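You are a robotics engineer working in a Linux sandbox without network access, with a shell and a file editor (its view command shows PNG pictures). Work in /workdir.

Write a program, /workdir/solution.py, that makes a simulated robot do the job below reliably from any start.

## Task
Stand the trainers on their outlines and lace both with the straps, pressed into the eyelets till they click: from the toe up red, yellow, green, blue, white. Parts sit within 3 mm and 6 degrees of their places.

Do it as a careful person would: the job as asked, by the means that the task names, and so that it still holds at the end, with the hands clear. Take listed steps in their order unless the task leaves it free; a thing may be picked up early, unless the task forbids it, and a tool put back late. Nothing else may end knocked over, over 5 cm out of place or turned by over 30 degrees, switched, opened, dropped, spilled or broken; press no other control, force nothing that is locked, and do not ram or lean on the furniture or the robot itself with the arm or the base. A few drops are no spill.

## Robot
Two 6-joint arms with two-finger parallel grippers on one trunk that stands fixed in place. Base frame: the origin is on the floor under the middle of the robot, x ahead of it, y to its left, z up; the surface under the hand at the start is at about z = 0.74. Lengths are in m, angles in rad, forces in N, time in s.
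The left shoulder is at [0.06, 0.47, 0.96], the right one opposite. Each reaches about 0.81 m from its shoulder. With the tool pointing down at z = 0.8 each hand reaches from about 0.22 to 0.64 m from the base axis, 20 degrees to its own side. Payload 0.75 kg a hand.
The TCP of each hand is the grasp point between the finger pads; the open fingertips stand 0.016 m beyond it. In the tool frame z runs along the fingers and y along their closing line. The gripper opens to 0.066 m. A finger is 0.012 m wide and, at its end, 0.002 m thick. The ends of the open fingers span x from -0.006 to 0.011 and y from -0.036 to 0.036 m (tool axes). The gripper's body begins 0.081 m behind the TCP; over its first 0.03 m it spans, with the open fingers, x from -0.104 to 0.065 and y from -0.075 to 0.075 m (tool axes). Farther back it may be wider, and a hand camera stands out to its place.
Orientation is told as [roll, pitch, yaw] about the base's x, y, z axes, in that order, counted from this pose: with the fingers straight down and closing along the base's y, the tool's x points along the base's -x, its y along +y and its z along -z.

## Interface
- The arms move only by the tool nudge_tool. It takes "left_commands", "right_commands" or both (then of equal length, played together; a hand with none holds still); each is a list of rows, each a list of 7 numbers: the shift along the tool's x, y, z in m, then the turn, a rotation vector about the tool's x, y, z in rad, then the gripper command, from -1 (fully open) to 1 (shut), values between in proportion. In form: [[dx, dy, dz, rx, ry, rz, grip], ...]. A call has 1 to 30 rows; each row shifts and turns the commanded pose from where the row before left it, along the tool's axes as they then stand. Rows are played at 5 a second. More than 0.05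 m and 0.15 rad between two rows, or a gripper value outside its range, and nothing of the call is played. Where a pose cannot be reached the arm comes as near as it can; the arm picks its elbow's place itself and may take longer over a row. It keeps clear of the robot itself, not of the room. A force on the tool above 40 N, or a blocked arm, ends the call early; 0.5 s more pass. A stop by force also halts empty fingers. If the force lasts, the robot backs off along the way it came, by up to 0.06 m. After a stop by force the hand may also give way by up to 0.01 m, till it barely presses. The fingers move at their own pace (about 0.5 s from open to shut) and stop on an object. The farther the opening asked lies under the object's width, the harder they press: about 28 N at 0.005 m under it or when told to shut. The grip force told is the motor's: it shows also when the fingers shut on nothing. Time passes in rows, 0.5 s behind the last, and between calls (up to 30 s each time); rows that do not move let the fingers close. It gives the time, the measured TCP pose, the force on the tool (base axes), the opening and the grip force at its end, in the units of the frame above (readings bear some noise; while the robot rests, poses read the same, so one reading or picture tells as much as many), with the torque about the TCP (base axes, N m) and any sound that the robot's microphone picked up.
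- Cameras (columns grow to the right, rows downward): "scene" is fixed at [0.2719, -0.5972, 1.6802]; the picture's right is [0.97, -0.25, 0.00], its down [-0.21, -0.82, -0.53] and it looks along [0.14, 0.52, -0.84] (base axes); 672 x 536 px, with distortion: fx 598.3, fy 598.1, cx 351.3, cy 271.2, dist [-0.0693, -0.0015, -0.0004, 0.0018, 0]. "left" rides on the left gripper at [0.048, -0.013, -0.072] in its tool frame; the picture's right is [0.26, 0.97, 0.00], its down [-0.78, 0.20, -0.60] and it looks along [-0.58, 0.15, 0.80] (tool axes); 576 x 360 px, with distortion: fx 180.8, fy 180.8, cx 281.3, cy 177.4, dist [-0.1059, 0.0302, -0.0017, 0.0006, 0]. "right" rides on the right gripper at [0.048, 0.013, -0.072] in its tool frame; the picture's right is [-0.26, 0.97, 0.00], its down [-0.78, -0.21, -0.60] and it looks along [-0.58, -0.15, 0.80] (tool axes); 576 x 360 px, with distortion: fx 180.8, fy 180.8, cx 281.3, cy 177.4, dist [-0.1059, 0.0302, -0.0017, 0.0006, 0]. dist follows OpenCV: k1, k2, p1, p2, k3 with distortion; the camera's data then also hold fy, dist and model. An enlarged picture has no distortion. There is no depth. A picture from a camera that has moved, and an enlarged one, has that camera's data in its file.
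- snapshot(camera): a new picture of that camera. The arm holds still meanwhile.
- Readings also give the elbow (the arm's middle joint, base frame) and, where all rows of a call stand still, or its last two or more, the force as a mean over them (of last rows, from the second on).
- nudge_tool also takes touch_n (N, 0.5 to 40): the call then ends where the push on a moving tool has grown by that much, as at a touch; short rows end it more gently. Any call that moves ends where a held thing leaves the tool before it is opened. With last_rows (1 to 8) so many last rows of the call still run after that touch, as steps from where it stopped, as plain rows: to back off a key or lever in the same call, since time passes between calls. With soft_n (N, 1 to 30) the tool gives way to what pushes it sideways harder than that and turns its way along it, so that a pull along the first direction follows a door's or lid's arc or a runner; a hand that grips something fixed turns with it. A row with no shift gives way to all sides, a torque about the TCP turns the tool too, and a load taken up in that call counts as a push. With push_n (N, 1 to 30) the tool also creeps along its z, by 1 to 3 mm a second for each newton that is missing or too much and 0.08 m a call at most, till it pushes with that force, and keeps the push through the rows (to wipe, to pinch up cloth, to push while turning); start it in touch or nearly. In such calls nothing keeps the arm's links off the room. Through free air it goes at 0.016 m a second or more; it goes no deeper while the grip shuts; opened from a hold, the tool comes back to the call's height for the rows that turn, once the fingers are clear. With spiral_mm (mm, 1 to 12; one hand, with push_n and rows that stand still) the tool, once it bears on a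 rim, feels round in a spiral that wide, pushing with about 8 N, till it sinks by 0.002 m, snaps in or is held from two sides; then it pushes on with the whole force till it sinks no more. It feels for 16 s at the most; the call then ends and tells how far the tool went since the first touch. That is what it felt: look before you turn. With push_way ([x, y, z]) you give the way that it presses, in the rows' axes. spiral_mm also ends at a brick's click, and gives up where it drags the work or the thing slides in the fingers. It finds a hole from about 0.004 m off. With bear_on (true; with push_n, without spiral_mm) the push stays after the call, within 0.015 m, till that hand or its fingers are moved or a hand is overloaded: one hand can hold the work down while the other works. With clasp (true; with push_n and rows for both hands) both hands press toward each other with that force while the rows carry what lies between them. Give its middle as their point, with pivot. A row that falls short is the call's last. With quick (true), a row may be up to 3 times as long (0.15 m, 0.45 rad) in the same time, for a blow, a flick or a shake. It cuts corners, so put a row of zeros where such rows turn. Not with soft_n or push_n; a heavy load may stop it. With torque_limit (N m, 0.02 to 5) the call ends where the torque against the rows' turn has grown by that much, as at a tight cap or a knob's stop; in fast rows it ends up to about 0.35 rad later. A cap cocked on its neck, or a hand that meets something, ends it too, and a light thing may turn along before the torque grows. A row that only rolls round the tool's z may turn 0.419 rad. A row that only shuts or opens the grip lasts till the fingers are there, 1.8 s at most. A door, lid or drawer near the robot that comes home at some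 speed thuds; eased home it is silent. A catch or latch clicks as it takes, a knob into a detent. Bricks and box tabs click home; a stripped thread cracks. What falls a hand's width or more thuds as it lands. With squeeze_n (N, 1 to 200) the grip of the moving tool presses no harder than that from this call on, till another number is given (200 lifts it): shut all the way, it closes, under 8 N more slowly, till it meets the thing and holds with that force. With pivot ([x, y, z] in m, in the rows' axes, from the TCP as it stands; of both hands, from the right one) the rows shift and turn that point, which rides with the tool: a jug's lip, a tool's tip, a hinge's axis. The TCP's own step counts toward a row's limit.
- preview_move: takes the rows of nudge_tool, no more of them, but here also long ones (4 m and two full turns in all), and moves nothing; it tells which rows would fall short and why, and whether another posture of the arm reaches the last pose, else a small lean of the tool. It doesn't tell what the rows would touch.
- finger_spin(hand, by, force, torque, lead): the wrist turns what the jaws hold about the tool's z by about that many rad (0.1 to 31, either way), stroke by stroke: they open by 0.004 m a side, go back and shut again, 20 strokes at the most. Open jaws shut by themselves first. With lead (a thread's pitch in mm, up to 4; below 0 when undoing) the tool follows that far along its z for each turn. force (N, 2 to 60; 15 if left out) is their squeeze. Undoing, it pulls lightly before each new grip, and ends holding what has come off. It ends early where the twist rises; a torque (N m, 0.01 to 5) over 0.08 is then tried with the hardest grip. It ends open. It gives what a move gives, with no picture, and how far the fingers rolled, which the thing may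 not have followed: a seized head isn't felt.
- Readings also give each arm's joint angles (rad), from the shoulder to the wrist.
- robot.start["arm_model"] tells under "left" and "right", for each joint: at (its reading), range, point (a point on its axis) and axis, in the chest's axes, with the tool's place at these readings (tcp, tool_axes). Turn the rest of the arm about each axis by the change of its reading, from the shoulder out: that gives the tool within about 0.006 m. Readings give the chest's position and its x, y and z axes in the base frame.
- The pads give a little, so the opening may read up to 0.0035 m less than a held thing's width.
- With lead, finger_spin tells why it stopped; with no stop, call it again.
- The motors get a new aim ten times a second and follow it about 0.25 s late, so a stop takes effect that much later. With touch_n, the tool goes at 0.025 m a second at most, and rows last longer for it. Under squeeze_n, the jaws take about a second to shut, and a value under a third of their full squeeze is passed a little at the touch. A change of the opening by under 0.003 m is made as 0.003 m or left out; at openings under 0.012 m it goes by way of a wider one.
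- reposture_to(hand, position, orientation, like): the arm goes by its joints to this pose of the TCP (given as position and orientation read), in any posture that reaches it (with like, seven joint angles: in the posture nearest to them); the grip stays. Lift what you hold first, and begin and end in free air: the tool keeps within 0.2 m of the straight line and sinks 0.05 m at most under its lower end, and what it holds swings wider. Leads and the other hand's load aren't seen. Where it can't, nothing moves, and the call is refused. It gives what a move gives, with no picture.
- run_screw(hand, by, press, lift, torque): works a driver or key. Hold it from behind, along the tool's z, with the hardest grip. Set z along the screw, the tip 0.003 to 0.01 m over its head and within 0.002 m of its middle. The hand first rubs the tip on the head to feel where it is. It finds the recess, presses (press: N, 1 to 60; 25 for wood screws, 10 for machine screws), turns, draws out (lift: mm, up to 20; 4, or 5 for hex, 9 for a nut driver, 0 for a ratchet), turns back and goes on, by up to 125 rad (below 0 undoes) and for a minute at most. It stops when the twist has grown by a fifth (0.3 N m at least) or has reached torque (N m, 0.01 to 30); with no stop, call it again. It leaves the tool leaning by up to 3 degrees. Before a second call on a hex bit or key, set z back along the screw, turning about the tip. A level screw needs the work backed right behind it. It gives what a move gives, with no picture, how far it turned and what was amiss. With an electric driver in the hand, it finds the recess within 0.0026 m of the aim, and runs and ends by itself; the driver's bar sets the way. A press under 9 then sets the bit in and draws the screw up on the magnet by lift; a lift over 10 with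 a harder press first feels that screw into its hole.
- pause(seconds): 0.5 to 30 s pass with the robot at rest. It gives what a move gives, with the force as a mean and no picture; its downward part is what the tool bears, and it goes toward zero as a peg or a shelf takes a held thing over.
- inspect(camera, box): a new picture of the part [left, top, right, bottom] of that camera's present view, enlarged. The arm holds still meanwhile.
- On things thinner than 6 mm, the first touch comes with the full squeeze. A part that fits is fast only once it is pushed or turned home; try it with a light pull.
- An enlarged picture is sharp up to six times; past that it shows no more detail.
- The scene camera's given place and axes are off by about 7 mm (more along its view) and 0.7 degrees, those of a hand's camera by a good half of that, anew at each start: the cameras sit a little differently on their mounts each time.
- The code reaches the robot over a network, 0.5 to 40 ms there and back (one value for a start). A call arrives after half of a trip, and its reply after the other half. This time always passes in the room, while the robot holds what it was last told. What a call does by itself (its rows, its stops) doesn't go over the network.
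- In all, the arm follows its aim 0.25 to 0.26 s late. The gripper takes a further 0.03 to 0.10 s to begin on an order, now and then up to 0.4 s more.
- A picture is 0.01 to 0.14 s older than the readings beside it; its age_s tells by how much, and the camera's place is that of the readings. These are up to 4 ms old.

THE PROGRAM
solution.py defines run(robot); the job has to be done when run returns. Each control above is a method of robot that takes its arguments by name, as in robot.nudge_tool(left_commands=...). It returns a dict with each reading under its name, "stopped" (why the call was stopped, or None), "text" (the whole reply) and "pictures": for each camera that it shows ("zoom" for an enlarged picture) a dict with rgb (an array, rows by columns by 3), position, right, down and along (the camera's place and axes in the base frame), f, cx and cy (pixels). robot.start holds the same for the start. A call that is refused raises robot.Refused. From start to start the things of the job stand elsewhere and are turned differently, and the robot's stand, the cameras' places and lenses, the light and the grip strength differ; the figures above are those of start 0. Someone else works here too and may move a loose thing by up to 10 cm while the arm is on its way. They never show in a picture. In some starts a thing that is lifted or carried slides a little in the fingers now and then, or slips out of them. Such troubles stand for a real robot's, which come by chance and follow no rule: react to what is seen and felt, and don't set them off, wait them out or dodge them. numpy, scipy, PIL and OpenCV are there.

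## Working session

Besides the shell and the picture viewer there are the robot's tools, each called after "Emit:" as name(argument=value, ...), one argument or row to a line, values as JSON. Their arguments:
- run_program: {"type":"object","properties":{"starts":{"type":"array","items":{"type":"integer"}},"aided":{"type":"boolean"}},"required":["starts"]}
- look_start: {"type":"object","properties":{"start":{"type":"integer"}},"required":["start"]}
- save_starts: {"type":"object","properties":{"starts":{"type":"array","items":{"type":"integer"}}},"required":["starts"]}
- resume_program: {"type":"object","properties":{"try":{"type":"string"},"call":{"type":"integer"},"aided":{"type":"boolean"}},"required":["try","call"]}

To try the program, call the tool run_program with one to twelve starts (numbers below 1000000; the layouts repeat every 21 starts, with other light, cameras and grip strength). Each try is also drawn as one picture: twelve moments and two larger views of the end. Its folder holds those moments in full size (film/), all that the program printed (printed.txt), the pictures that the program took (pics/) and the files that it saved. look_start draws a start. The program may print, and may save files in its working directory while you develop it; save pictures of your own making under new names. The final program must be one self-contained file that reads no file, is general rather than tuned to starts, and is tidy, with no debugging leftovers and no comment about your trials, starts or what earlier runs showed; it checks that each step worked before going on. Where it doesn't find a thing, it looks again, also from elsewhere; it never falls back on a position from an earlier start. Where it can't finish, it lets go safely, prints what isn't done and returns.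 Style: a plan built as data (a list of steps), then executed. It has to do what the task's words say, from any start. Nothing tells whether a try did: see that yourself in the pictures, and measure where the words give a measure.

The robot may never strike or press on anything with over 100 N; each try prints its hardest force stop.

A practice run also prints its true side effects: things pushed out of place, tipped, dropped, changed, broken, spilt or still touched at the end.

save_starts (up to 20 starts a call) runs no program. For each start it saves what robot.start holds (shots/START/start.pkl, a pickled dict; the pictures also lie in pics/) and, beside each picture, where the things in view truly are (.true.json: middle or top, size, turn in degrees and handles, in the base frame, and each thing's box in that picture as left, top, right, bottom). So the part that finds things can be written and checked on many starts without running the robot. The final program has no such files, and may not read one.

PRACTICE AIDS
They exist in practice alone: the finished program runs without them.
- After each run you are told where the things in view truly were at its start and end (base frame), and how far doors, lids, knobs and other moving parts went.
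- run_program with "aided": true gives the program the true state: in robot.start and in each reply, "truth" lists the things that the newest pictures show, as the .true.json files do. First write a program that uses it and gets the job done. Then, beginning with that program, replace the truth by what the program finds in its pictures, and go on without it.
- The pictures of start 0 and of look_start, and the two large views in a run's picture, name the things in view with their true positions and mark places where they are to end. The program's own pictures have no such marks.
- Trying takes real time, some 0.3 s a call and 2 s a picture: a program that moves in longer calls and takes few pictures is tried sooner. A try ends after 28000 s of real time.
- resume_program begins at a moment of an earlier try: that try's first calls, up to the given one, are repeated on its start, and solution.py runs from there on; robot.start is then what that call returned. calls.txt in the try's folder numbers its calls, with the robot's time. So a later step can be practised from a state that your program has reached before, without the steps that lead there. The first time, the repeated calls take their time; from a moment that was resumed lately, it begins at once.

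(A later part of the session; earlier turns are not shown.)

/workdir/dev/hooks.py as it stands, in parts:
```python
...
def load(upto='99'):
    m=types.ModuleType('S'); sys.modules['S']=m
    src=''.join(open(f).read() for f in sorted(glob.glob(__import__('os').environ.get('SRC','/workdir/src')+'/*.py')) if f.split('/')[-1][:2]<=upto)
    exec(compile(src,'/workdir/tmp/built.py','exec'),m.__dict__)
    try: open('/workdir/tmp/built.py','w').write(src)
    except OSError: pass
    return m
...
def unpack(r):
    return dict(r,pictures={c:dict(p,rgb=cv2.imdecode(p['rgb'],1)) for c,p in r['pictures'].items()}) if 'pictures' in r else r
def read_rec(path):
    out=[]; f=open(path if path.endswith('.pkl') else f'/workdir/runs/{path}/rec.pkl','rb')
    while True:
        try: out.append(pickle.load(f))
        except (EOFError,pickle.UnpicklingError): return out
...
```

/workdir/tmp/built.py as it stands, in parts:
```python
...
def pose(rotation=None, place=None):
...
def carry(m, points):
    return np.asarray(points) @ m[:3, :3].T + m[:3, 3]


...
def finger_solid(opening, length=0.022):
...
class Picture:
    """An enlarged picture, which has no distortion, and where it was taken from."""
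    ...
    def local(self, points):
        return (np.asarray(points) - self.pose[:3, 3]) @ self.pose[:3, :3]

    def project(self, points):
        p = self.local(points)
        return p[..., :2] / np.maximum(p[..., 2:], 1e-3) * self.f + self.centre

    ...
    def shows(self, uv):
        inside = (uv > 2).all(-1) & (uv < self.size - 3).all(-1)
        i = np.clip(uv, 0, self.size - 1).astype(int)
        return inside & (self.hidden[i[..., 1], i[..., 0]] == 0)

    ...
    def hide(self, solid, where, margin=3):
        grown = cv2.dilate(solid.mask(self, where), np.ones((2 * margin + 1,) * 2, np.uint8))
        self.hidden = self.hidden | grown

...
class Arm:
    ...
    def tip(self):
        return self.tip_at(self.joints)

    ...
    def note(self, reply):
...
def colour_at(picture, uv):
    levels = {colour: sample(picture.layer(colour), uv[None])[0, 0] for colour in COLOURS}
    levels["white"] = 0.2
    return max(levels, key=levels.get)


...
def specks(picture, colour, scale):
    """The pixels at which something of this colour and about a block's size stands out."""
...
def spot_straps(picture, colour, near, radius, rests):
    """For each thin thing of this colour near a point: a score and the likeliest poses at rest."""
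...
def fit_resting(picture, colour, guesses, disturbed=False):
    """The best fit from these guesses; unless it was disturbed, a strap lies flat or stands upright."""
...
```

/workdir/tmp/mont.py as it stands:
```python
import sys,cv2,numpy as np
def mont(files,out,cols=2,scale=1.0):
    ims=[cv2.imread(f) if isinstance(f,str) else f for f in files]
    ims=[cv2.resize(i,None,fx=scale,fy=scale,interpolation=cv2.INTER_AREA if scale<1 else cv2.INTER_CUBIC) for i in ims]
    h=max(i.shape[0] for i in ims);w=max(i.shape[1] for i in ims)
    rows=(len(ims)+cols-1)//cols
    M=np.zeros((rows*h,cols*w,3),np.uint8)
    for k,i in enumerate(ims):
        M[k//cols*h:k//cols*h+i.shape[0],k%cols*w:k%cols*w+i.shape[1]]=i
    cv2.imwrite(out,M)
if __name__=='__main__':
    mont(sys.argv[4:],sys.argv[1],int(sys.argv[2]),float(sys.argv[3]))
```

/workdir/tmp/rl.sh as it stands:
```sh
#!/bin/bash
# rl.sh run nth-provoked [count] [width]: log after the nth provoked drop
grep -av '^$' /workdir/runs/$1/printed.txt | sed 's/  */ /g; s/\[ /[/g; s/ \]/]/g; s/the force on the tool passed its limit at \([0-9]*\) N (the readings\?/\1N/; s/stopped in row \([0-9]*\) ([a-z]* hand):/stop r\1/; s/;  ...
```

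View /workdir/tmp/m.png

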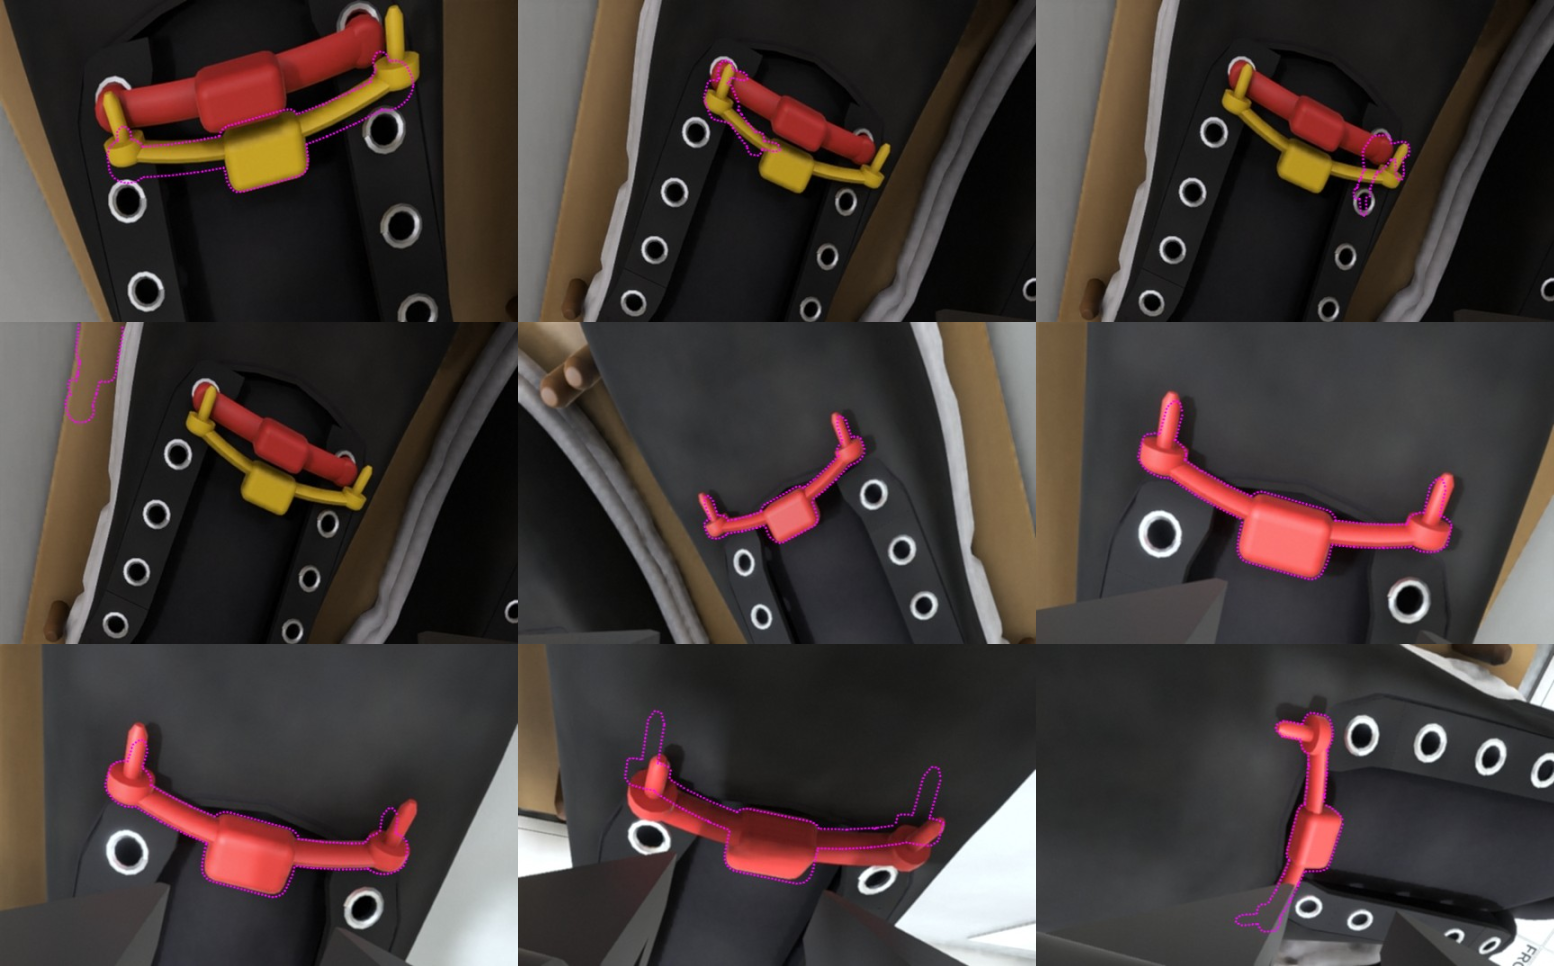

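```bash
cd /workdir; sed -n 1,175p src/30_vision.py
```

```text
# ------------------------------------------------------------------ vision

def blur(image, sigma):
    return cv2.GaussianBlur(image, (0, 0), sigma)


def is_wood(r, g, b):
    """1 where the logarithms of the channels have the hue of wood, else 0."""
    return np.float32((abs(r - b - 0.8) < 0.4) & (abs(g - (r + b) / 2 - 0.06) < 0.1))


def camera_pose(data):
    u, _, v = np.linalg.svd(np.c_[data["right"], data["down"], data["along"]])
    return pose(u @ v, data["position"])


class Picture:
    """An enlarged picture, which has no distortion, and where it was taken from."""

    def __init__(self, data, where, joints=None):
        self.rgb = data["rgb"]
        self.f = data["f"]
        self.centre = np.array([data["cx"], data["cy"]])
        self.size = np.array(self.rgb.shape[1::-1])
        self.pose = where
        self.joints = joints
        self.hidden = np.zeros(self.rgb.shape[:2], np.uint8)
        self.layers = {}
        self.evens_out_light = True

    def local(self, points):
        return (np.asarray(points) - self.pose[:3, 3]) @ self.pose[:3, :3]

    def project(self, points):
        p = self.local(points)
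        return p[..., :2] / np.maximum(p[..., 2:], 1e-3) * self.f + self.centre

    def on_level(self, uv, height):
        """Where the rays through these pixels meet the level at this height."""
        xy = (np.asarray(uv, float) - self.centre) / self.f
        rays = np.c_[xy, np.ones(len(xy))] @ self.pose[:3, :3].T
        return self.pose[:3, 3] + rays * ((height - self.pose[2, 3]) / rays[:, 2])[:, None]

    def pixels_per_metre(self, point):
        return self.f / self.local(point)[2]

    def shows(self, uv):
        inside = (uv > 2).all(-1) & (uv < self.size - 3).all(-1)
        i = np.clip(uv, 0, self.size - 1).astype(int)
        return inside & (self.hidden[i[..., 1], i[..., 0]] == 0)

    def sees(self, mask, points):
        """Whether each of a grid of points falls on a mask."""
        uv = self.project(points).astype(np.float32)
        return cv2.remap(mask, uv[..., 0], uv[..., 1], cv2.INTER_NEAREST) > 0

    def hide(self, solid, where, margin=3):
        grown = cv2.dilate(solid.mask(self, where), np.ones((2 * margin + 1,) * 2, np.uint8))
        self.hidden = self.hidden | grown

    def layer(self, name):
        """A grey picture that is high where the pixels look like the named stuff."""
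        if name not in self.layers:
            r, g, b = cv2.split(blur(self.rgb.astype(np.float32), 0.7))
            light = (r + g + b + 60) / 2
            total = light if self.evens_out_light else 200
            self.layers[name] = {
                "red": lambda: (r - 1.5 * g + 0.5 * b) / total,
                "yellow": lambda: ((r + g) / 2 - b) / total,
                "green": lambda: (g - (r + b) / 2) / total,
                "blue": lambda: (b - r) / total,
                "white": lambda: (np.minimum(np.minimum(r, g), b) - 1.5 * np.maximum(r - b - light / 8, 0)) / 255,
                "metal": lambda: np.minimum(np.minimum(r, g), b) / 255,
                "finger": lambda: -np.minimum(np.maximum(np.maximum(r, g), b), 130) / 255,
                "paint": lambda: (b - r) / total,
                "wood": lambda: is_wood(*(np.log(blur(c, 1.3) + 10) for c in (r, g, b))),
            }[name]()
        return self.layers[name]


def sample(layer, uv):
    uv = uv.astype(np.float32)
    return cv2.remap(layer, uv[..., 0], uv[..., 1], cv2.INTER_LINEAR,
                     borderMode=cv2.BORDER_REPLICATE)


def nearest_edges(layer, uv, normals, reach, shaded):
    """How far along each normal the layer falls off most steeply, and how steeply.

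    A shaded thing may also be darker than what lies behind it.
    """
    s = np.arange(-np.ceil(reach) - 1, np.ceil(reach) + 2)
    values = sample(layer, uv[:, None] + s[None, :, None] * normals[:, None])
    fall, s = values[:, :-2] - values[:, 2:], s[1:-1]
    if shaded:
        fall = np.maximum(fall, -0.8 * fall)
    k = np.clip((fall * np.exp(-(s / reach) ** 2)).argmax(1), 1, len(s) - 2)
    before, peak, after = (fall[np.arange(len(k)), k + d] for d in (-1, 0, 1))
    fine = (after - before) / (2 * np.maximum(2 * peak - before - after, 1e-6))
    return s[k] + np.clip(fine, -1, 1), peak


class Fit:
    """A shape's pose, refined from a guess by the edges in one picture.

    doubt: how far the guess may be off, as shifts and turns in the shape's axes.
    reach: how far from the guess an edge is looked for at first.
    support and count tell the share and the number of outline points that lie on an edge.
    """

    def __init__(self, picture, shape, stuff, guess, doubt, reach, contrast=0.02):
        self.picture, self.pose = picture, guess
        self.support, self.count = 0.0, 0
        stiffness = 1 / np.asarray(doubt, float) ** 2
        layer = picture.layer(stuff)
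        first = reach * picture.pixels_per_metre(carry(guess, shape.points.mean(0)))
        reaches = [r for r in first * 0.62 ** np.arange(8) if r > 3.5] + [3.5, 3, 3]
        for r in reaches:
            points, normals = shape.outline(picture, self.pose)
            uv = picture.project(carry(self.pose, points))
            seen = picture.shows(uv)
            if seen.sum() < 12:
                return
            points, normals, uv = points[seen], normals[seen], uv[seen]
            along, steep = nearest_edges(blur(layer, r / 10) if r > 8 else layer, uv, normals, r,
                                         stuff == "white")
            targets = uv + normals * along[:, None]
            clear = np.clip(steep / max(np.percentile(steep, 60), 1e-4), 0, 1) ** 2
            scale = max(r / 4, 0.7)
            for _ in range(3):
                world = carry(self.pose, points)
                miss = ((picture.project(world) - targets) * normals).sum(1)
                p = picture.local(world)
                pull = np.c_[normals, -(normals * p[:, :2]).sum(1) / p[:, 2]] * picture.f / p[:, 2:]
                pull = pull @ picture.pose[:3, :3].T @ self.pose[:3, :3]
                slope = np.c_[pull, np.cross(points, pull)]
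                weight = clear / (scale ** 2 + miss ** 2) / 4
                self.pose = self.pose @ step(-np.linalg.solve(
                    slope.T @ (slope * weight[:, None]) + np.diag(stiffness),
                    slope.T @ (weight * miss) + stiffness * between(guess, self.pose)))
        tangents = normals[:, ::-1] * [1, -1]
        askew = abs(sample(layer, (targets + tangents)[None]) - sample(layer, (targets - tangents)[None]))[0]
        agree = (abs(miss) < 1.3) & (steep > contrast) & (askew < 0.7 * steep)
        self.support, self.count = agree.mean(), int(agree.sum())


def spread(shifts, turns):
    """Six uncertainties from millimetres and degrees, each one number or three."""
    return np.r_[np.broadcast_to(shifts, 3) * MM, np.broadcast_to(turns, 3) * DEG]


def slide(picture, solid, stuff, where, reach, part=None):
    """The shift in pixels, up to reach, that best lays a silhouette on the picture."""
    scale = picture.pixels_per_metre(carry(where, solid.points.mean(0)))
    fine, wide = max(0.4 * MM * scale, 1), 1.8 * MM * scale
    mask = solid.mask(picture, where).astype(np.float32)
    pattern = blur(mask, fine) - blur(mask, wide)
    if part is not None:
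        pattern *= part
    layer = picture.layer(stuff)
    pad = int(reach * scale)
    seen = (picture.hidden == 0).astype(np.float32)
    detail = seen * (blur(layer, fine) - blur(layer * seen, wide) / (blur(seen, wide) + 1e-3))
    detail = cv2.copyMakeBorder(detail, *[pad] * 4, cv2.BORDER_CONSTANT, value=0)
    return np.array(cv2.minMaxLoc(cv2.matchTemplate(detail, pattern, cv2.TM_CCORR))[3], float) - pad


def bright_rings(picture, diameter):
    """Middles of the bright rings of about this many pixels that lie on black."""
    layer = picture.layer("metal")
    size = int(diameter) | 1
    ridges = cv2.morphologyEx(layer, cv2.MORPH_TOPHAT, np.ones((size, size), np.uint8))
    bright = ((ridges > 0.13) & (layer - ridges < 0.27)).astype(np.uint8)
    stats = cv2.connectedComponentsWithStats(bright)[2]
    found = []
```

```bash
cd /workdir; python3 - <<'E'
import sys; sys.path.insert(0,'dev')
from hooks import *
R=read_rec('085_start27')
for i,(n,k,r) in enumerate(R):
    if n=='inspect' and 'truth' in r and i>330 and i<400:
        print(i,list(r.keys()),[t for t in r['truth'] if 'red' in t['name']] if 'name' in r['truth'][0] else r['truth'][0]); break
E
```

```text
333 ['stopped', 'text', '4.40 times; it has an f, cx and cy of its own', 'truth', 'pictures'] [{'name': 'red lace strap', 'centre': [0.524, -0.099, 0.836], 'size': [0.056, 0.009, 0.024], 'yaw': 88.0, 'tilt': 0, 'foot_top_z': [0.824, 0.848]}, {'name': 'red lace strap', 'centre': [0.514, 0.037, 0.828], 'size': [0.056, 0.009, 0.024], 'yaw': 90.0, 'tilt': 81, 'foot_top_z': [0.822, 0.835]}]
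```

```bash
cd /workdir; nproc; cat > tmp/mkb.py <<'E'
"""bench of resting straps on/by the trainers: groups of pictures with truth"""
import sys,glob,pickle; sys.path.insert(0,'/workdir/dev')
from hooks import *
S=load(); S.Picture.__getstate__=lambda p:dict(p.__dict__,layers={})
run=sys.argv[1]
f=glob.glob(f'/workdir/runs/{run}/ck07*')[0]; c,_=pickle.load(open(f,'rb')); k0=int(f.split('call')[1].split('_')[0])
R=read_rec(run); groups=[]; t=0
dy=0.05*(int(run.split('start')[1])%21==7)
for i,(n,kw,r) in enumerate(R):
    if i<k0: continue
    if 'left_position' in r:
        t=r['t']
        for a in c.arms.values(): a.note(r)
    if n!='inspect' or kw['camera']=='scene': continue
    a=c.arms[kw['camera']]; tr=[x for x in c.trainers.values() if x.arm is a][0]
    true_place=np.array([0.5597,(-0.0976 if a.side<0 else 0.0378)+dy,S.BOARD]); off=tr.place[:3,3]-true_place
    data=r['pictures']['zoom']
    for x in r['truth']:
        if 'strap' not in x['name']: continue
        ce=np.array(x['centre']); col=x['name'].split()[0]
        if abs(ce[1]-true_place[1])>0.12 or not 0.39<ce[0]<0.72 or ce[2]<0.75: continue
        if x['tilt']<8 and ce[2]>0.83: continue
        if a.opening<0.0165 and a.opening>0.001 and np.linalg.norm(ce+off-a.tip[:3,3])<0.03: continue
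        p=S.Picture(unpack(r)['pictures']['zoom'],a.tip@a.mount,a.joints); p.hide(S.finger_solid(a.opening,0.045),a.tip)
        if not p.shows(p.project((ce+off)[None]))[0]: continue
        g=[g for g in groups if g['col']==col and g['side']==a.side and np.linalg.norm(g['true']-ce)<0.0016 and abs(g['tilt']-x['tilt'])<4]
        if not g: g=[dict(run=run,col=col,side=a.side,true=ce,off=off,tilt=x['tilt'],yaw=x['yaw'],ft=x['foot_top_z'],pics=[],t=t,place=tr.place,seat=tr.place@tr.seats[col])]; groups+=g
        g=g[0]
        if len(g['pics'])<14:
            p.t=t; p.k=i; p.box=kw['box']; p.rgb=cv2.imencode('.png',p.rgb)[1]; p.hidden=cv2.imencode('.png',p.hidden)[1]; g['pics'].append(p)
groups=[g for g in groups if len(g['pics'])>=3]
pickle.dump(groups,open(f'/workdir/tmp/tb/{run}.pkl','wb'))
print(run,' '.join(f"{g['col'][0]}{g['t']:.0f}:{g['tilt']}/{len(g['pics'])}" for g in groups))
E
mkdir -p tmp/tb; ls runs | grep ^085 | xargs -P 10 -n1 python3 tmp/mkb.py
```

```text
2
085_start22 r159:81/14 r200:85/6 r330:95/6
085_start24 r127:95/5 r222:95/14
085_start31 r136:81/14 r323:95/14 r449:95/7
085_start58 r165:81/14 r252:72/8 r272:87/6 r363:81/14 r440:79/14 y554:88/6
085_start25 r172:81/14 r246:29/14 r538:22/13
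085_start28 r127:95/5 r159:100/6 r276:81/6 r342:101/9 y443:47/14 y546:84/14 y708:33/10 y858:110/6
085_start27 r154:81/12 r220:84/6 r310:81/14
085_start23 r132:96/6 r166:79/7 r295:81/14 r404:85/6 y507:88/14
085_start1020 r152:95/5 r186:141/14 r404:95/5 y506:134/14
085_start30 r158:95/5 r345:81/14 r406:81/7 y576:41/14 y834:88/14 y921:90/14
```

```bash
cd /workdir; cat > tmp/tbl.py <<'E'
import sys,glob,pickle,copy; sys.path.insert(0,'/workdir/dev')
from hooks import *; from tracer import where
S=load()
def groups(pat='*'):
    for f in sorted(glob.glob(f'/workdir/tmp/tb/{pat}.pkl')):
        for g in pickle.load(open(f,'rb')):
            g['name']=f"{g['run'].split('start')[1]}{g['col'][0]}{g['t']:.0f}"; g['centre']=g['true']+g['off']; yield g
def pic(p):
    p=copy.copy(p); p.rgb=cv2.imdecode(p.rgb,1); p.hidden=cv2.imdecode(p.hidden,0); p.layers={}; return p
def err(g,pose):
    return np.linalg.norm(S.carry(pose,[0,0,.0032])-g['centre'])*1e3, np.degrees(np.arccos(np.clip(pose[2,2],-1,1)))-g['tilt']
def first_seek(g):
    for p in g['pics']:
        if 0.15<np.linalg.norm(p.pose[:3,3]-g['centre'])<0.26 and p.pose[2,2]<-0.8 and p.box[2]-p.box[0]>100:
            if abs(p.project(g['seat'][:3,3])-p.size/2).max()<25: return pic(p)
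E
cat > tmp/tb1.py <<'E'
from tbl import *
for g in groups():
    if g['name'] in('27r310','23y507'):
        for p in g['pics'][:7]: print(g['name'],p.k,round(p.t),p.box[2]-p.box[0],p.pose[:3,2].round(2),round(np.linalg.norm(p.pose[:3,3]-g['centre']),3),(p.project(g['seat'][:3,3])-p.size/2).round())
        p=pic(g['pics'][1]); col=g['col']; near=g['seat'][:3,3]; scale=p.f/p.local(near)[2]
        print('block at',p.project(g['centre']).round(),'peaks',[(tuple(map(int,k)),S.colour_at(p,k)[0]) for k in S.specks(p,col,scale)])
        for sc,gs in S.spot_straps(p,col,near,0.09,S.TUMBLED):
            print(' score',round(sc,2),p.project(S.carry(gs[0],S.BLOCK)).round(),len(gs))
            if np.linalg.norm(p.project(S.carry(gs[0],S.BLOCK))-p.project(g['centre']))<40:
                for q in gs:
                    f=S.fit_resting(p,col,[q],True); print('    ',np.round(err(g,q)),'->',round(f.support,2),np.round(err(g,f.pose)))
E
cd tmp; python3 tb1.py | cut -c1-220 | awk 'NR<75'
```

```text
23y507 495 507 119 [ 0.74 -0.16 -0.65] 0.158 [-6. 25.]
23y507 498 509 151 [ 0.66  0.31 -0.69] 0.203 [-6. 16.]
23y507 499 509 360 [ 0.66  0.31 -0.69] 0.203 [ -2. -29.]
23y507 503 514 115 [ 0.6   0.28 -0.75] 0.17 [ -6. 227.]
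23y507 504 514 126 [ 0.6   0.28 -0.75] 0.17 [21. 47.]
23y507 505 514 308 [ 0.6   0.28 -0.75] 0.17 [-0. 77.]
23y507 506 514 120 [ 0.6   0.28 -0.75] 0.17 [-26.  44.]
block at [307. 147.] peaks [((112, 0), 'y'), ((528, 0), 'w'), ((232, 103), 'y'), ((313, 145), 'r'), ((300, 181), 'y'), ((385, 182), 'y'), ((77, 237), 'y'), ((411, 248), 'y'), ((46, 357), 'y')]
 score 0.85 [218.  93.] 41
 score 0.72 [375. 168.] 38
 score 0.53 [425. 262.] 37
 score 0.46 [122.   6.] 40
 score 0.46 [ 79. 235.] 39
27r310 319 310 116 [ 0.84  0.15 -0.51] 0.164 [ 9. -7.]
27r310 322 312 150 [ 0.66 -0.41 -0.63] 0.204 [-1.  2.]
27r310 323 312 150 [ 0.66 -0.41 -0.63] 0.204 [25. 56.]
27r310 326 316 123 [ 0.73  0.09 -0.68] 0.136 [ -9. 102.]
27r310 328 317 142 [ 0.85  0.16 -0.5 ] 0.119 [-8. 97.]
27r310 330 319 161 [ 0.97  0.22 -0.08] 0.103 [-7. 82.]
27r310 333 321 117 [ 0.85  0.15 -0.5 ] 0.169 [ 8. -4.]
block at [264. 129.] peaks [((339, 89), 'r'), ((276, 160), 'r'), ((200, 170), 'r')]
 score 0.93 [266. 146.] 38
     [ 16. -81.] -> 0.59 [  3. -37.]
     [ 16. -81.] -> 0.59 [  3. -37.]
     [28.  9.] -> 0.4 [12. 22.]
     [  5. -31.] -> 0.46 [  3. -30.]
     [4. 9.] -> 0.57 [11. 14.]
     [ 6. 54.] -> 0.58 [10. 18.]
     [ 34. -56.] -> 0.42 [ 33. -46.]
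     [ 34. -56.] -> 0.42 [ 33. -46.]
     [2. 9.] -> 0.55 [ 7. 13.]
     [  6. -36.] -> 0.6 [  3. -33.]
     [ 73. -46.] -> 0.35 [ 71. -44.]
     [  8. -81.] -> 0.54 [  4. -38.]
     [  8. -81.] -> 0.54 [  4. -38.]
     [23. 49.] -> 0.41 [22. 29.]
     [ 32. -31.] -> 0.42 [ 22. -41.]
     [57.  9.] -> 0.26 [50. 10.]
     [ 61. -31.] -> 0.33 [ 54. -42.]
     [ 60. -81.] -> 0.38 [ 62. -79.]
     [ 17. -36.] -> 0.57 [  4. -32.]
     [63. 44.] -> 0.35 [60. 41.]
     [50. 49.] -> 0.45 [44. 38.]
     [ 71. -26.] -> 0.26 [ 64. -16.]
     [21.  9.] -> 0.57 [13. 16.]
     [ 38. -81.] -> 0.49 [ 14. -35.]
     [63. 44.] -> 0.33 [65. 35.]
     [43.  9.] -> 0.49 [41.  9.]
     [27. 54.] -> 0.54 [14. 16.]
     [ 73. -26.] -> 0.31 [ 74. -25.]
     [67.  9.] -> 0.3 [58. -5.]
     [ 40. -36.] -> 0.46 [ 18. -27.]
     [64. 34.] -> 0.27 [69. 36.]
     [68.  9.] -> 0.2 [73.  7.]
     [50. 74.] -> 0.24 [59. 71.]
     [26. 74.] -> 0.18 [26. 72.]
     [48. 49.] -> 0.34 [24. 22.]
     [11. 74.] -> 0.13 [10. 69.]
     [27. 74.] -> 0.14 [26. 62.]
     [49. 74.] -> 0.09 [45. 71.]
 score 0.92 [206. 176.] 40
 score 0.85 [329.  95.] 41
```

```bash
cd /workdir/tmp; cat > tb2.py <<'E'
from tbl import *
for g in groups():
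    p=first_seek(g)
    if p is None: print(g['name'],'no seek pic'); continue
    col=g['col']; near=g['seat'][:3,3]; out=f"{g['name']:9s} tilt {g['tilt']:3d} z {g['true'][2]:.3f}"
    T=S.TUMBLED[576:] if g['true'][2]>0.79 else S.TUMBLED
    sp=S.spot_straps(p,col,near,0.09,T)
    out+=f' n{len(sp)}'
    sp=[x for x in sp if np.linalg.norm(p.project(S.carry(x[1][0],S.BLOCK))-p.project(g['centre']))<45][:1]
    for ev in (True,False):
        q=copy.copy(p); q.layers={}; q.evens_out_light=ev
        for sc,gs in sp:
            f=S.fit_resting(q,col,gs,True); f2=S.fit_resting(q,col,[f.pose],True)
            out+=f' | {f.support:.2f} {np.round(err(g,f.pose))} {f2.support:.2f} {np.round(err(g,f2.pose))}'
    print(out,flush=True)
E
time python3 tb2.py
```

```text
1020r152 no seek pic
1020r186 no seek pic
1020r404 no seek pic
1020y506 no seek pic
22r159 no seek pic
22r200 no seek pic
22r330 no seek pic
23r132 no seek pic
23r166 no seek pic
23r295 no seek pic
23r404 no seek pic
23y507 no seek pic
24r127 no seek pic
24r222 no seek pic
25r172 no seek pic
25r246 no seek pic
25r538 no seek pic
27r154 no seek pic
27r220 no seek pic
27r310 no seek pic
28r127 no seek pic
28r159 no seek pic
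28r276 no seek pic
28r342 no seek pic
28y443 no seek pic
28y546 no seek pic
28y708 no seek pic
28y858 no seek pic
30r158 no seek pic
30r345 no seek pic
30r406 no seek pic
30y576 no seek pic
30y834 no seek pic
30y921 no seek pic
31r136 no seek pic
31r323 no seek pic
31r449 no seek pic
58r165 no seek pic
58r252 no seek pic
58r272 no seek pic
58r363 no seek pic
58r440 no seek pic
58y554 no seek pic
real	0m0.585s
user	0m0.715s
sys	0m0.064s
```

```bash
cd /workdir/tmp; python3 - <<'E'
import re
s=open('tbl.py').read()
s=s.replace("if 0.15<np.linalg.norm(p.pose[:3,3]-g['centre'])<0.26 and p.pose[2,2]<-0.8 and p.box[2]-p.box[0]>100:","if 0.185<np.linalg.norm(p.pose[:3,3]-g['seat'][:3,3])<0.26 and 125<p.box[2]-p.box[0]<200:")
open('tbl.py','w').write(s)
E
time python3 tb2.py
```

```text
1020r152  tilt  95 z 0.827 n3 | 0.70 [ 2. -6.] 0.74 [ 4. -8.] | 0.97 [ 2. -5.] 0.96 [ 2. -4.]
1020r186  tilt 141 z 0.764 n1 | 0.59 [  7. -54.] 0.60 [  3. -54.] | 0.69 [  3. -51.] 0.70 [  3. -52.]
1020r404  tilt  95 z 0.827 n2 | 0.75 [ 3. -5.] 0.76 [ 3. -4.] | 0.95 [ 2. -4.] 0.96 [ 2. -3.]
1020y506  tilt 134 z 0.842 n3
22r159    tilt  81 z 0.828 n2 | 0.70 [9. 8.] 0.69 [10.  7.] | 0.98 [3. 1.] 0.98 [3. 1.]
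22r200    tilt  85 z 0.828 n2 | 0.76 [  8. -15.] 0.76 [  8. -15.] | 0.96 [3. 4.] 0.95 [3. 3.]
22r330    tilt  95 z 0.828 n2 | 0.76 [ 3. -5.] 0.76 [ 3. -4.] | 0.96 [ 2. -3.] 0.97 [ 2. -2.]
23r132    tilt  96 z 0.827 n2 | 0.79 [ 5. -6.] 0.78 [ 5. -6.] | 0.97 [ 4. -4.] 0.97 [ 4. -4.]
23r166    tilt  79 z 0.826 n2
23r295    tilt  81 z 0.828 n2 | 0.70 [  4. -34.] 0.65 [  3. -31.] | 0.95 [3. 3.] 0.93 [3. 3.]
23r404    tilt  85 z 0.828 n3 | 0.70 [13. 12.] 0.64 [12.  7.] | 0.96 [3. 4.] 0.96 [3. 3.]
23y507    tilt  88 z 0.839 n5
24r127    tilt  95 z 0.827 n2 | 0.74 [ 4. -5.] 0.74 [ 4. -5.] | 0.97 [ 3. -4.] 0.97 [ 3. -3.]
24r222    tilt  95 z 0.829 n3 | 0.70 [ 4. -5.] 0.70 [ 4. -5.] | 0.95 [ 3. -4.] 0.96 [ 3. -4.]
25r172    tilt  81 z 0.828 n3 | 0.71 [  4. -24.] 0.70 [  4. -22.] | 0.96 [4. 2.] 0.96 [4. 1.]
25r246    tilt  29 z 0.826 n1 | 0.65 [16. 12.] 0.61 [19. 13.] | 0.79 [8. 8.] 0.78 [8. 7.]
25r538    tilt  22 z 0.825 n1 | 0.72 [ 28. 129.] 0.67 [ 30. 129.] | 0.77 [5. 8.] 0.74 [6. 8.]
27r154    tilt  81 z 0.828 n3 | 0.74 [ 6. 12.] 0.68 [ 7. 10.] | 0.98 [4. 1.] 0.96 [4. 0.]
27r220    tilt  84 z 0.827 n3
27r310    tilt  81 z 0.828 n3 | 0.60 [  3. -33.] 0.61 [  3. -32.] | 0.91 [6. 4.] 0.89 [4. 3.]
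28r127    tilt  95 z 0.827 n1 | 0.78 [ 4. -5.] 0.76 [ 4. -4.] | 0.96 [ 4. -3.] 0.95 [ 4. -3.]
28r159 no seek pic
28r276    tilt  81 z 0.828 n3 | 0.69 [4. 9.] 0.67 [4. 9.] | 0.97 [4. 2.] 0.97 [4. 2.]
28r342    tilt 101 z 0.825 n3 | 0.66 [ 23. -16.] 0.62 [ 21. -15.] | 0.73 [12.  0.] 0.93 [5. 1.]
28y443 no seek pic
28y546 no seek pic
28y708 no seek pic
28y858    tilt 110 z 0.833 n5 | 0.61 [  3. -19.] 0.68 [  3. -13.] | 0.96 [3. 1.] 0.96 [3. 0.]
30r158    tilt  95 z 0.828 n2 | 0.74 [ 4. -5.] 0.74 [ 4. -5.] | 0.98 [ 3. -4.] 0.97 [ 3. -4.]
30r345    tilt  81 z 0.828 n3 | 0.63 [10. 10.] 0.59 [ 7. 10.] | 0.91 [2. 6.] 0.93 [2. 4.]
30r406    tilt  81 z 0.828 n2 | 0.66 [2. 9.] 0.65 [3. 9.] | 0.92 [2. 6.] 0.91 [3. 4.]
30y576    tilt  41 z 0.842 n7 | 0.56 [23. 69.] 0.59 [27. 66.] | 0.94 [ 1. -1.] 0.95 [ 1. -1.]
30y834    tilt  88 z 0.839 n5 | 0.80 [5. 2.] 0.79 [5. 2.] | 0.90 [3. 2.] 0.92 [3. 2.]
30y921    tilt  90 z 0.839 n6 | 0.56 [15.  3.] 0.54 [17.  3.] | 0.60 [ 2. -1.] 0.61 [ 3. -4.]
31r136    tilt  81 z 0.828 n3 | 0.66 [13. 19.] 0.57 [10. 14.] | 0.95 [3. 2.] 0.95 [3. 2.]
31r323    tilt  95 z 0.829 n2 | 0.70 [  4. -14.] 0.70 [  4. -12.] | 0.93 [ 3. -4.] 0.94 [ 3. -3.]
31r449    tilt  95 z 0.829 n2 | 0.70 [ 5. -6.] 0.68 [ 5. -6.] | 0.95 [ 3. -4.] 0.95 [ 3. -4.]
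58r165    tilt  81 z 0.828 n3 | 0.64 [ 3. 10.] 0.64 [ 3. 11.] | 0.96 [2. 2.] 0.96 [2. 2.]
58r252    tilt  72 z 0.831 n2 | 0.69 [  3. -18.] 0.66 [  4. -16.] | 0.97 [ 2. -1.] 0.96 [ 2. -1.]
58r272    tilt  87 z 0.829 n3 | 0.61 [13.  9.] 0.65 [12.  9.] | 0.95 [3. 3.] 0.95 [3. 3.]
58r363    tilt  81 z 0.828 n3 | 0.64 [12. 18.] 0.57 [12. 12.] | 0.92 [4. 3.] 0.91 [3. 3.]
58r440    tilt  79 z 0.826 n1 | 0.86 [8. 1.] 0.89 [8. 1.] | 0.93 [5. 1.] 0.94 [ 3. -1.]
58y554    tilt  88 z 0.840 n7 | 0.67 [2. 2.] 0.70 [4. 3.] | 0.96 [2. 2.] 0.94 [2. 2.]
real	0m33.521s
user	0m34.158s
sys	0m0.144s
```

```bash
cd /workdir; tmp/rl.sh 085_start24 2 62 120 | grep -av "confirm False\|scene_hints"; echo; tmp/rl.sh 085_start22 4 40 120 | grep -av "confirm False\|scene_hints"
```

```text
PROVOKED [-47. 70. 22.]
160s is_seated red False [-0.3 -1.3 -7.4] [5.7 3.5 -0.7] sup 0.07/14
162s seek_near False [0.527 -0.098 0.835]
164s seek_near False [0.455 -0.146 0.74]
173s confirm True sup 0.96/152 [0.346 -0.26 0.744] yaw84 up[0.99 -0.11 0.01]
 grasp L-ends slant54 lean0 flip1 askew0 trouble 0.00 kerb -50.0 jams 0
176s track True sup 0.94/245 [-0.6 3.8 -45.7] [-0.9 -0.3 -0.9]
178s track True sup 0.86/229 [-0. 1.5 -23.4] [-0.1 -0. -0.1]
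178s track True sup 0.89/239 [-0.1 0.5 -14.2] [0.1 -0.3 0.1]
181s pinch True w14.8
183s check_hold True w14.8 sup 0.97/280 [0.1 -0.6 -1.] [-0.2 -1.1 0.1]
183s lift True w14.8
195s press None [1.6 -1.1 5.4] [-0.6 -0.5 0.1] F[-0.3 0. -1.6]
196s withstands_pull False w14.8
205s press None [1.1 -0.6 5.1] [-0.4 -0.5 0.2] F[-1.9 -2.8 -2.5]
206s withstands_pull False w14.8
213s note right snap F [0.9 0.2 33.]
214s press None [-0.3 -0.5 -1.] [-0.2 -0.3 -1.2] F[-5.1 -5.5 -0.9]
216s withstands_pull True w14.8
218s note right pop F [0.3 -1. -1.2]
220s thread True [1.6 18.2 15.8] [-2.5 -0.8 0.1] F[11.4 13.9 -7.4]
222s is_seated red False [-0.2 -1.2 -7.] [5.6 -0.5 1.3] sup 0.09/18
222s missing left ['red'] clicks [0, 0]
224s is_seated red False [-0.2 -1.3 -6.9] [4.5 -1.1 0.5] sup 0.07/14
226s confirm True sup 0.68/108 [0.516 -0.097 0.833] yaw-92 up[-1. 0.04 0.01]
 grasp L-ends slant54 lean0 flip1 askew0 trouble 0.00 kerb -75.0 jams 0
232s track True sup 0.75/196 [3.8 -0.4 -47.5] [-0.2 2.5 0.2]
233s track True sup 0.78/204 [-0.2 1.8 -24.8] [-0.8 0.9 -0.5]
234s track True sup 0.79/209 [0.4 0.6 -12.9] [-0.6 1.1 -0.6]
236s pinch True w14.8
239s check_hold True w14.8 sup 0.89/256 [-0.2 0.3 -0.5] [6.1 0.6 1.6]
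239s lift True w14.8
253s note right snap F [3.6 4.1 27.3]
254s press None [0.3 1.2 -3.3] [-0.8 -0.2 -0.9] F[3.2 4.9 -2.5]
256s withstands_pull True w14.8
258s note right pop F [4. 5.3 -1.9]
259s thread True [2.4 19.5 14.7] [-3. -0.9 -0.6] F[10.5 13.6 -9.8]
259s mend MEND left done ['red']
263s is_seated red False [0.4 -2.5 -9.] [3. 2.2 -0.5] sup 0.07/13
263s missing left ['red'] clicks [0, 0]
264s is_seated red False [0.4 -2.3 -8.1] [1.7 0.3 0.1] sup 0.07/14
266s confirm True sup 0.71/110 [0.516 -0.097 0.833] yaw-91 up[-1. 0.03 0.01]
 grasp L-ends slant54 lean0 flip1 askew0 trouble 0.00 kerb -75.0 jams 0
272s track True sup 0.75/197 [7. -0.7 -50.] [0.6 1.2 -0.]
273s track True sup 0.78/209 [-0.8 0.2 -23.7] [-0.2 0.3 -0.4]
274s track True sup 0.72/191 [-0.9 0.3 -13.1] [-0.3 1.2 -0.4]
277s pinch True w14.8
280s check_hold True w14.8 sup 0.90/261 [0.1 1.9 -0.3] [-3.2 -0.8 1.1]
280s lift True w14.8
293s note right snap F [-1. -0.5 29.5]
294s press None [-0.2 -0.6 -0.4] [0.1 -0.1 -0.8] F[-1.6 -0.7 -1.2]
296s withstands_pull True w14.8
298s note right pop F [-0.8 -1.5 -1.8]
300s thread True [0.6 18.3 15.5] [-1.7 -0.2 -1.3] F[12. 14.2 -8.]
300s mend MEND left done ['red']
302s is_seated red False [0.7 -1.3 -7.2] [6.5 2.3 -0.5] sup 0.10/20
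302s missing left ['red'] clicks [0, 0]
303s is_seated red False [0.3 -1.1 -5.8] [2.2 -1.6 1.5] sup 0.08/15
306s confirm True sup 0.74/117 [0.517 -0.097 0.833] yaw-91 up[-1. 0.02 0.01]
 grasp L-ends slant54 lean0 flip1 askew0 trouble 0.00 kerb -74.7 jams 0
312s track True sup 0.74/192 [4.1 -2.4 -48.4] [0.8 1.6 -0.]

PROVOKED [-39. 8. 27.]
362s is_seated red False [0.4 1.7 -1.7] [-28.2 -1.5 1.] sup 0.00/0
364s seek_near False [0.506 0.028 0.834]
366s seek_near False [0.498 -0.012 0.74]
377s seek_near False [0.506 0.028 0.834]
380s seek_near False [0.663 0.207 0.74]
382s seek_near False [0.624 0.377 0.74]
383s seek_near False [0.474 0.358 0.74]
385s seek_near False [0.473 0.198 0.74]
387s seek_near False [0.304 0.36 0.74]
389s seek_near False [0.302 0.18 0.74]
391s seek_near False [0.291 -0. 0.74]
392s seek_near False [0.441 0.028 0.74]
394s seek_near False [0.641 0.027 0.74]
396s seek_near False [0.506 0.028 0.834]
398s seek_near False [0.498 -0.012 0.74]
 SCAN 0.14 left bare places 47 -> 47
410s confirm True sup 0.85/123 [0.49 -0.042 0.767] yaw-176 up[0.01 0.02 -1.]
 grasp S-wid slant-180 lean-38 flip1 askew18 trouble 5.49 kerb -9.2 jams 0
414s track True sup 0.92/132 [-1.4 -2.7 -46.2] [-1.3 -1.9 -0.4]
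414s track True sup 0.94/134 [-0.3 -6.8 -31.7] [0.7 -0.4 0.1]
416s track True sup 0.93/129 [-1. -10. -24.4] [1.5 -0.3 0.]
416s track True sup 0.95/117 [-1.5 -10.6 -22.2] [1.5 -0.4 -0.]
416s pinch False w17.6
419s note left stop r9 40N F [-15.8 23.2 -3.2]
 SCAN 0.14 left bare places 47 -> 47
```

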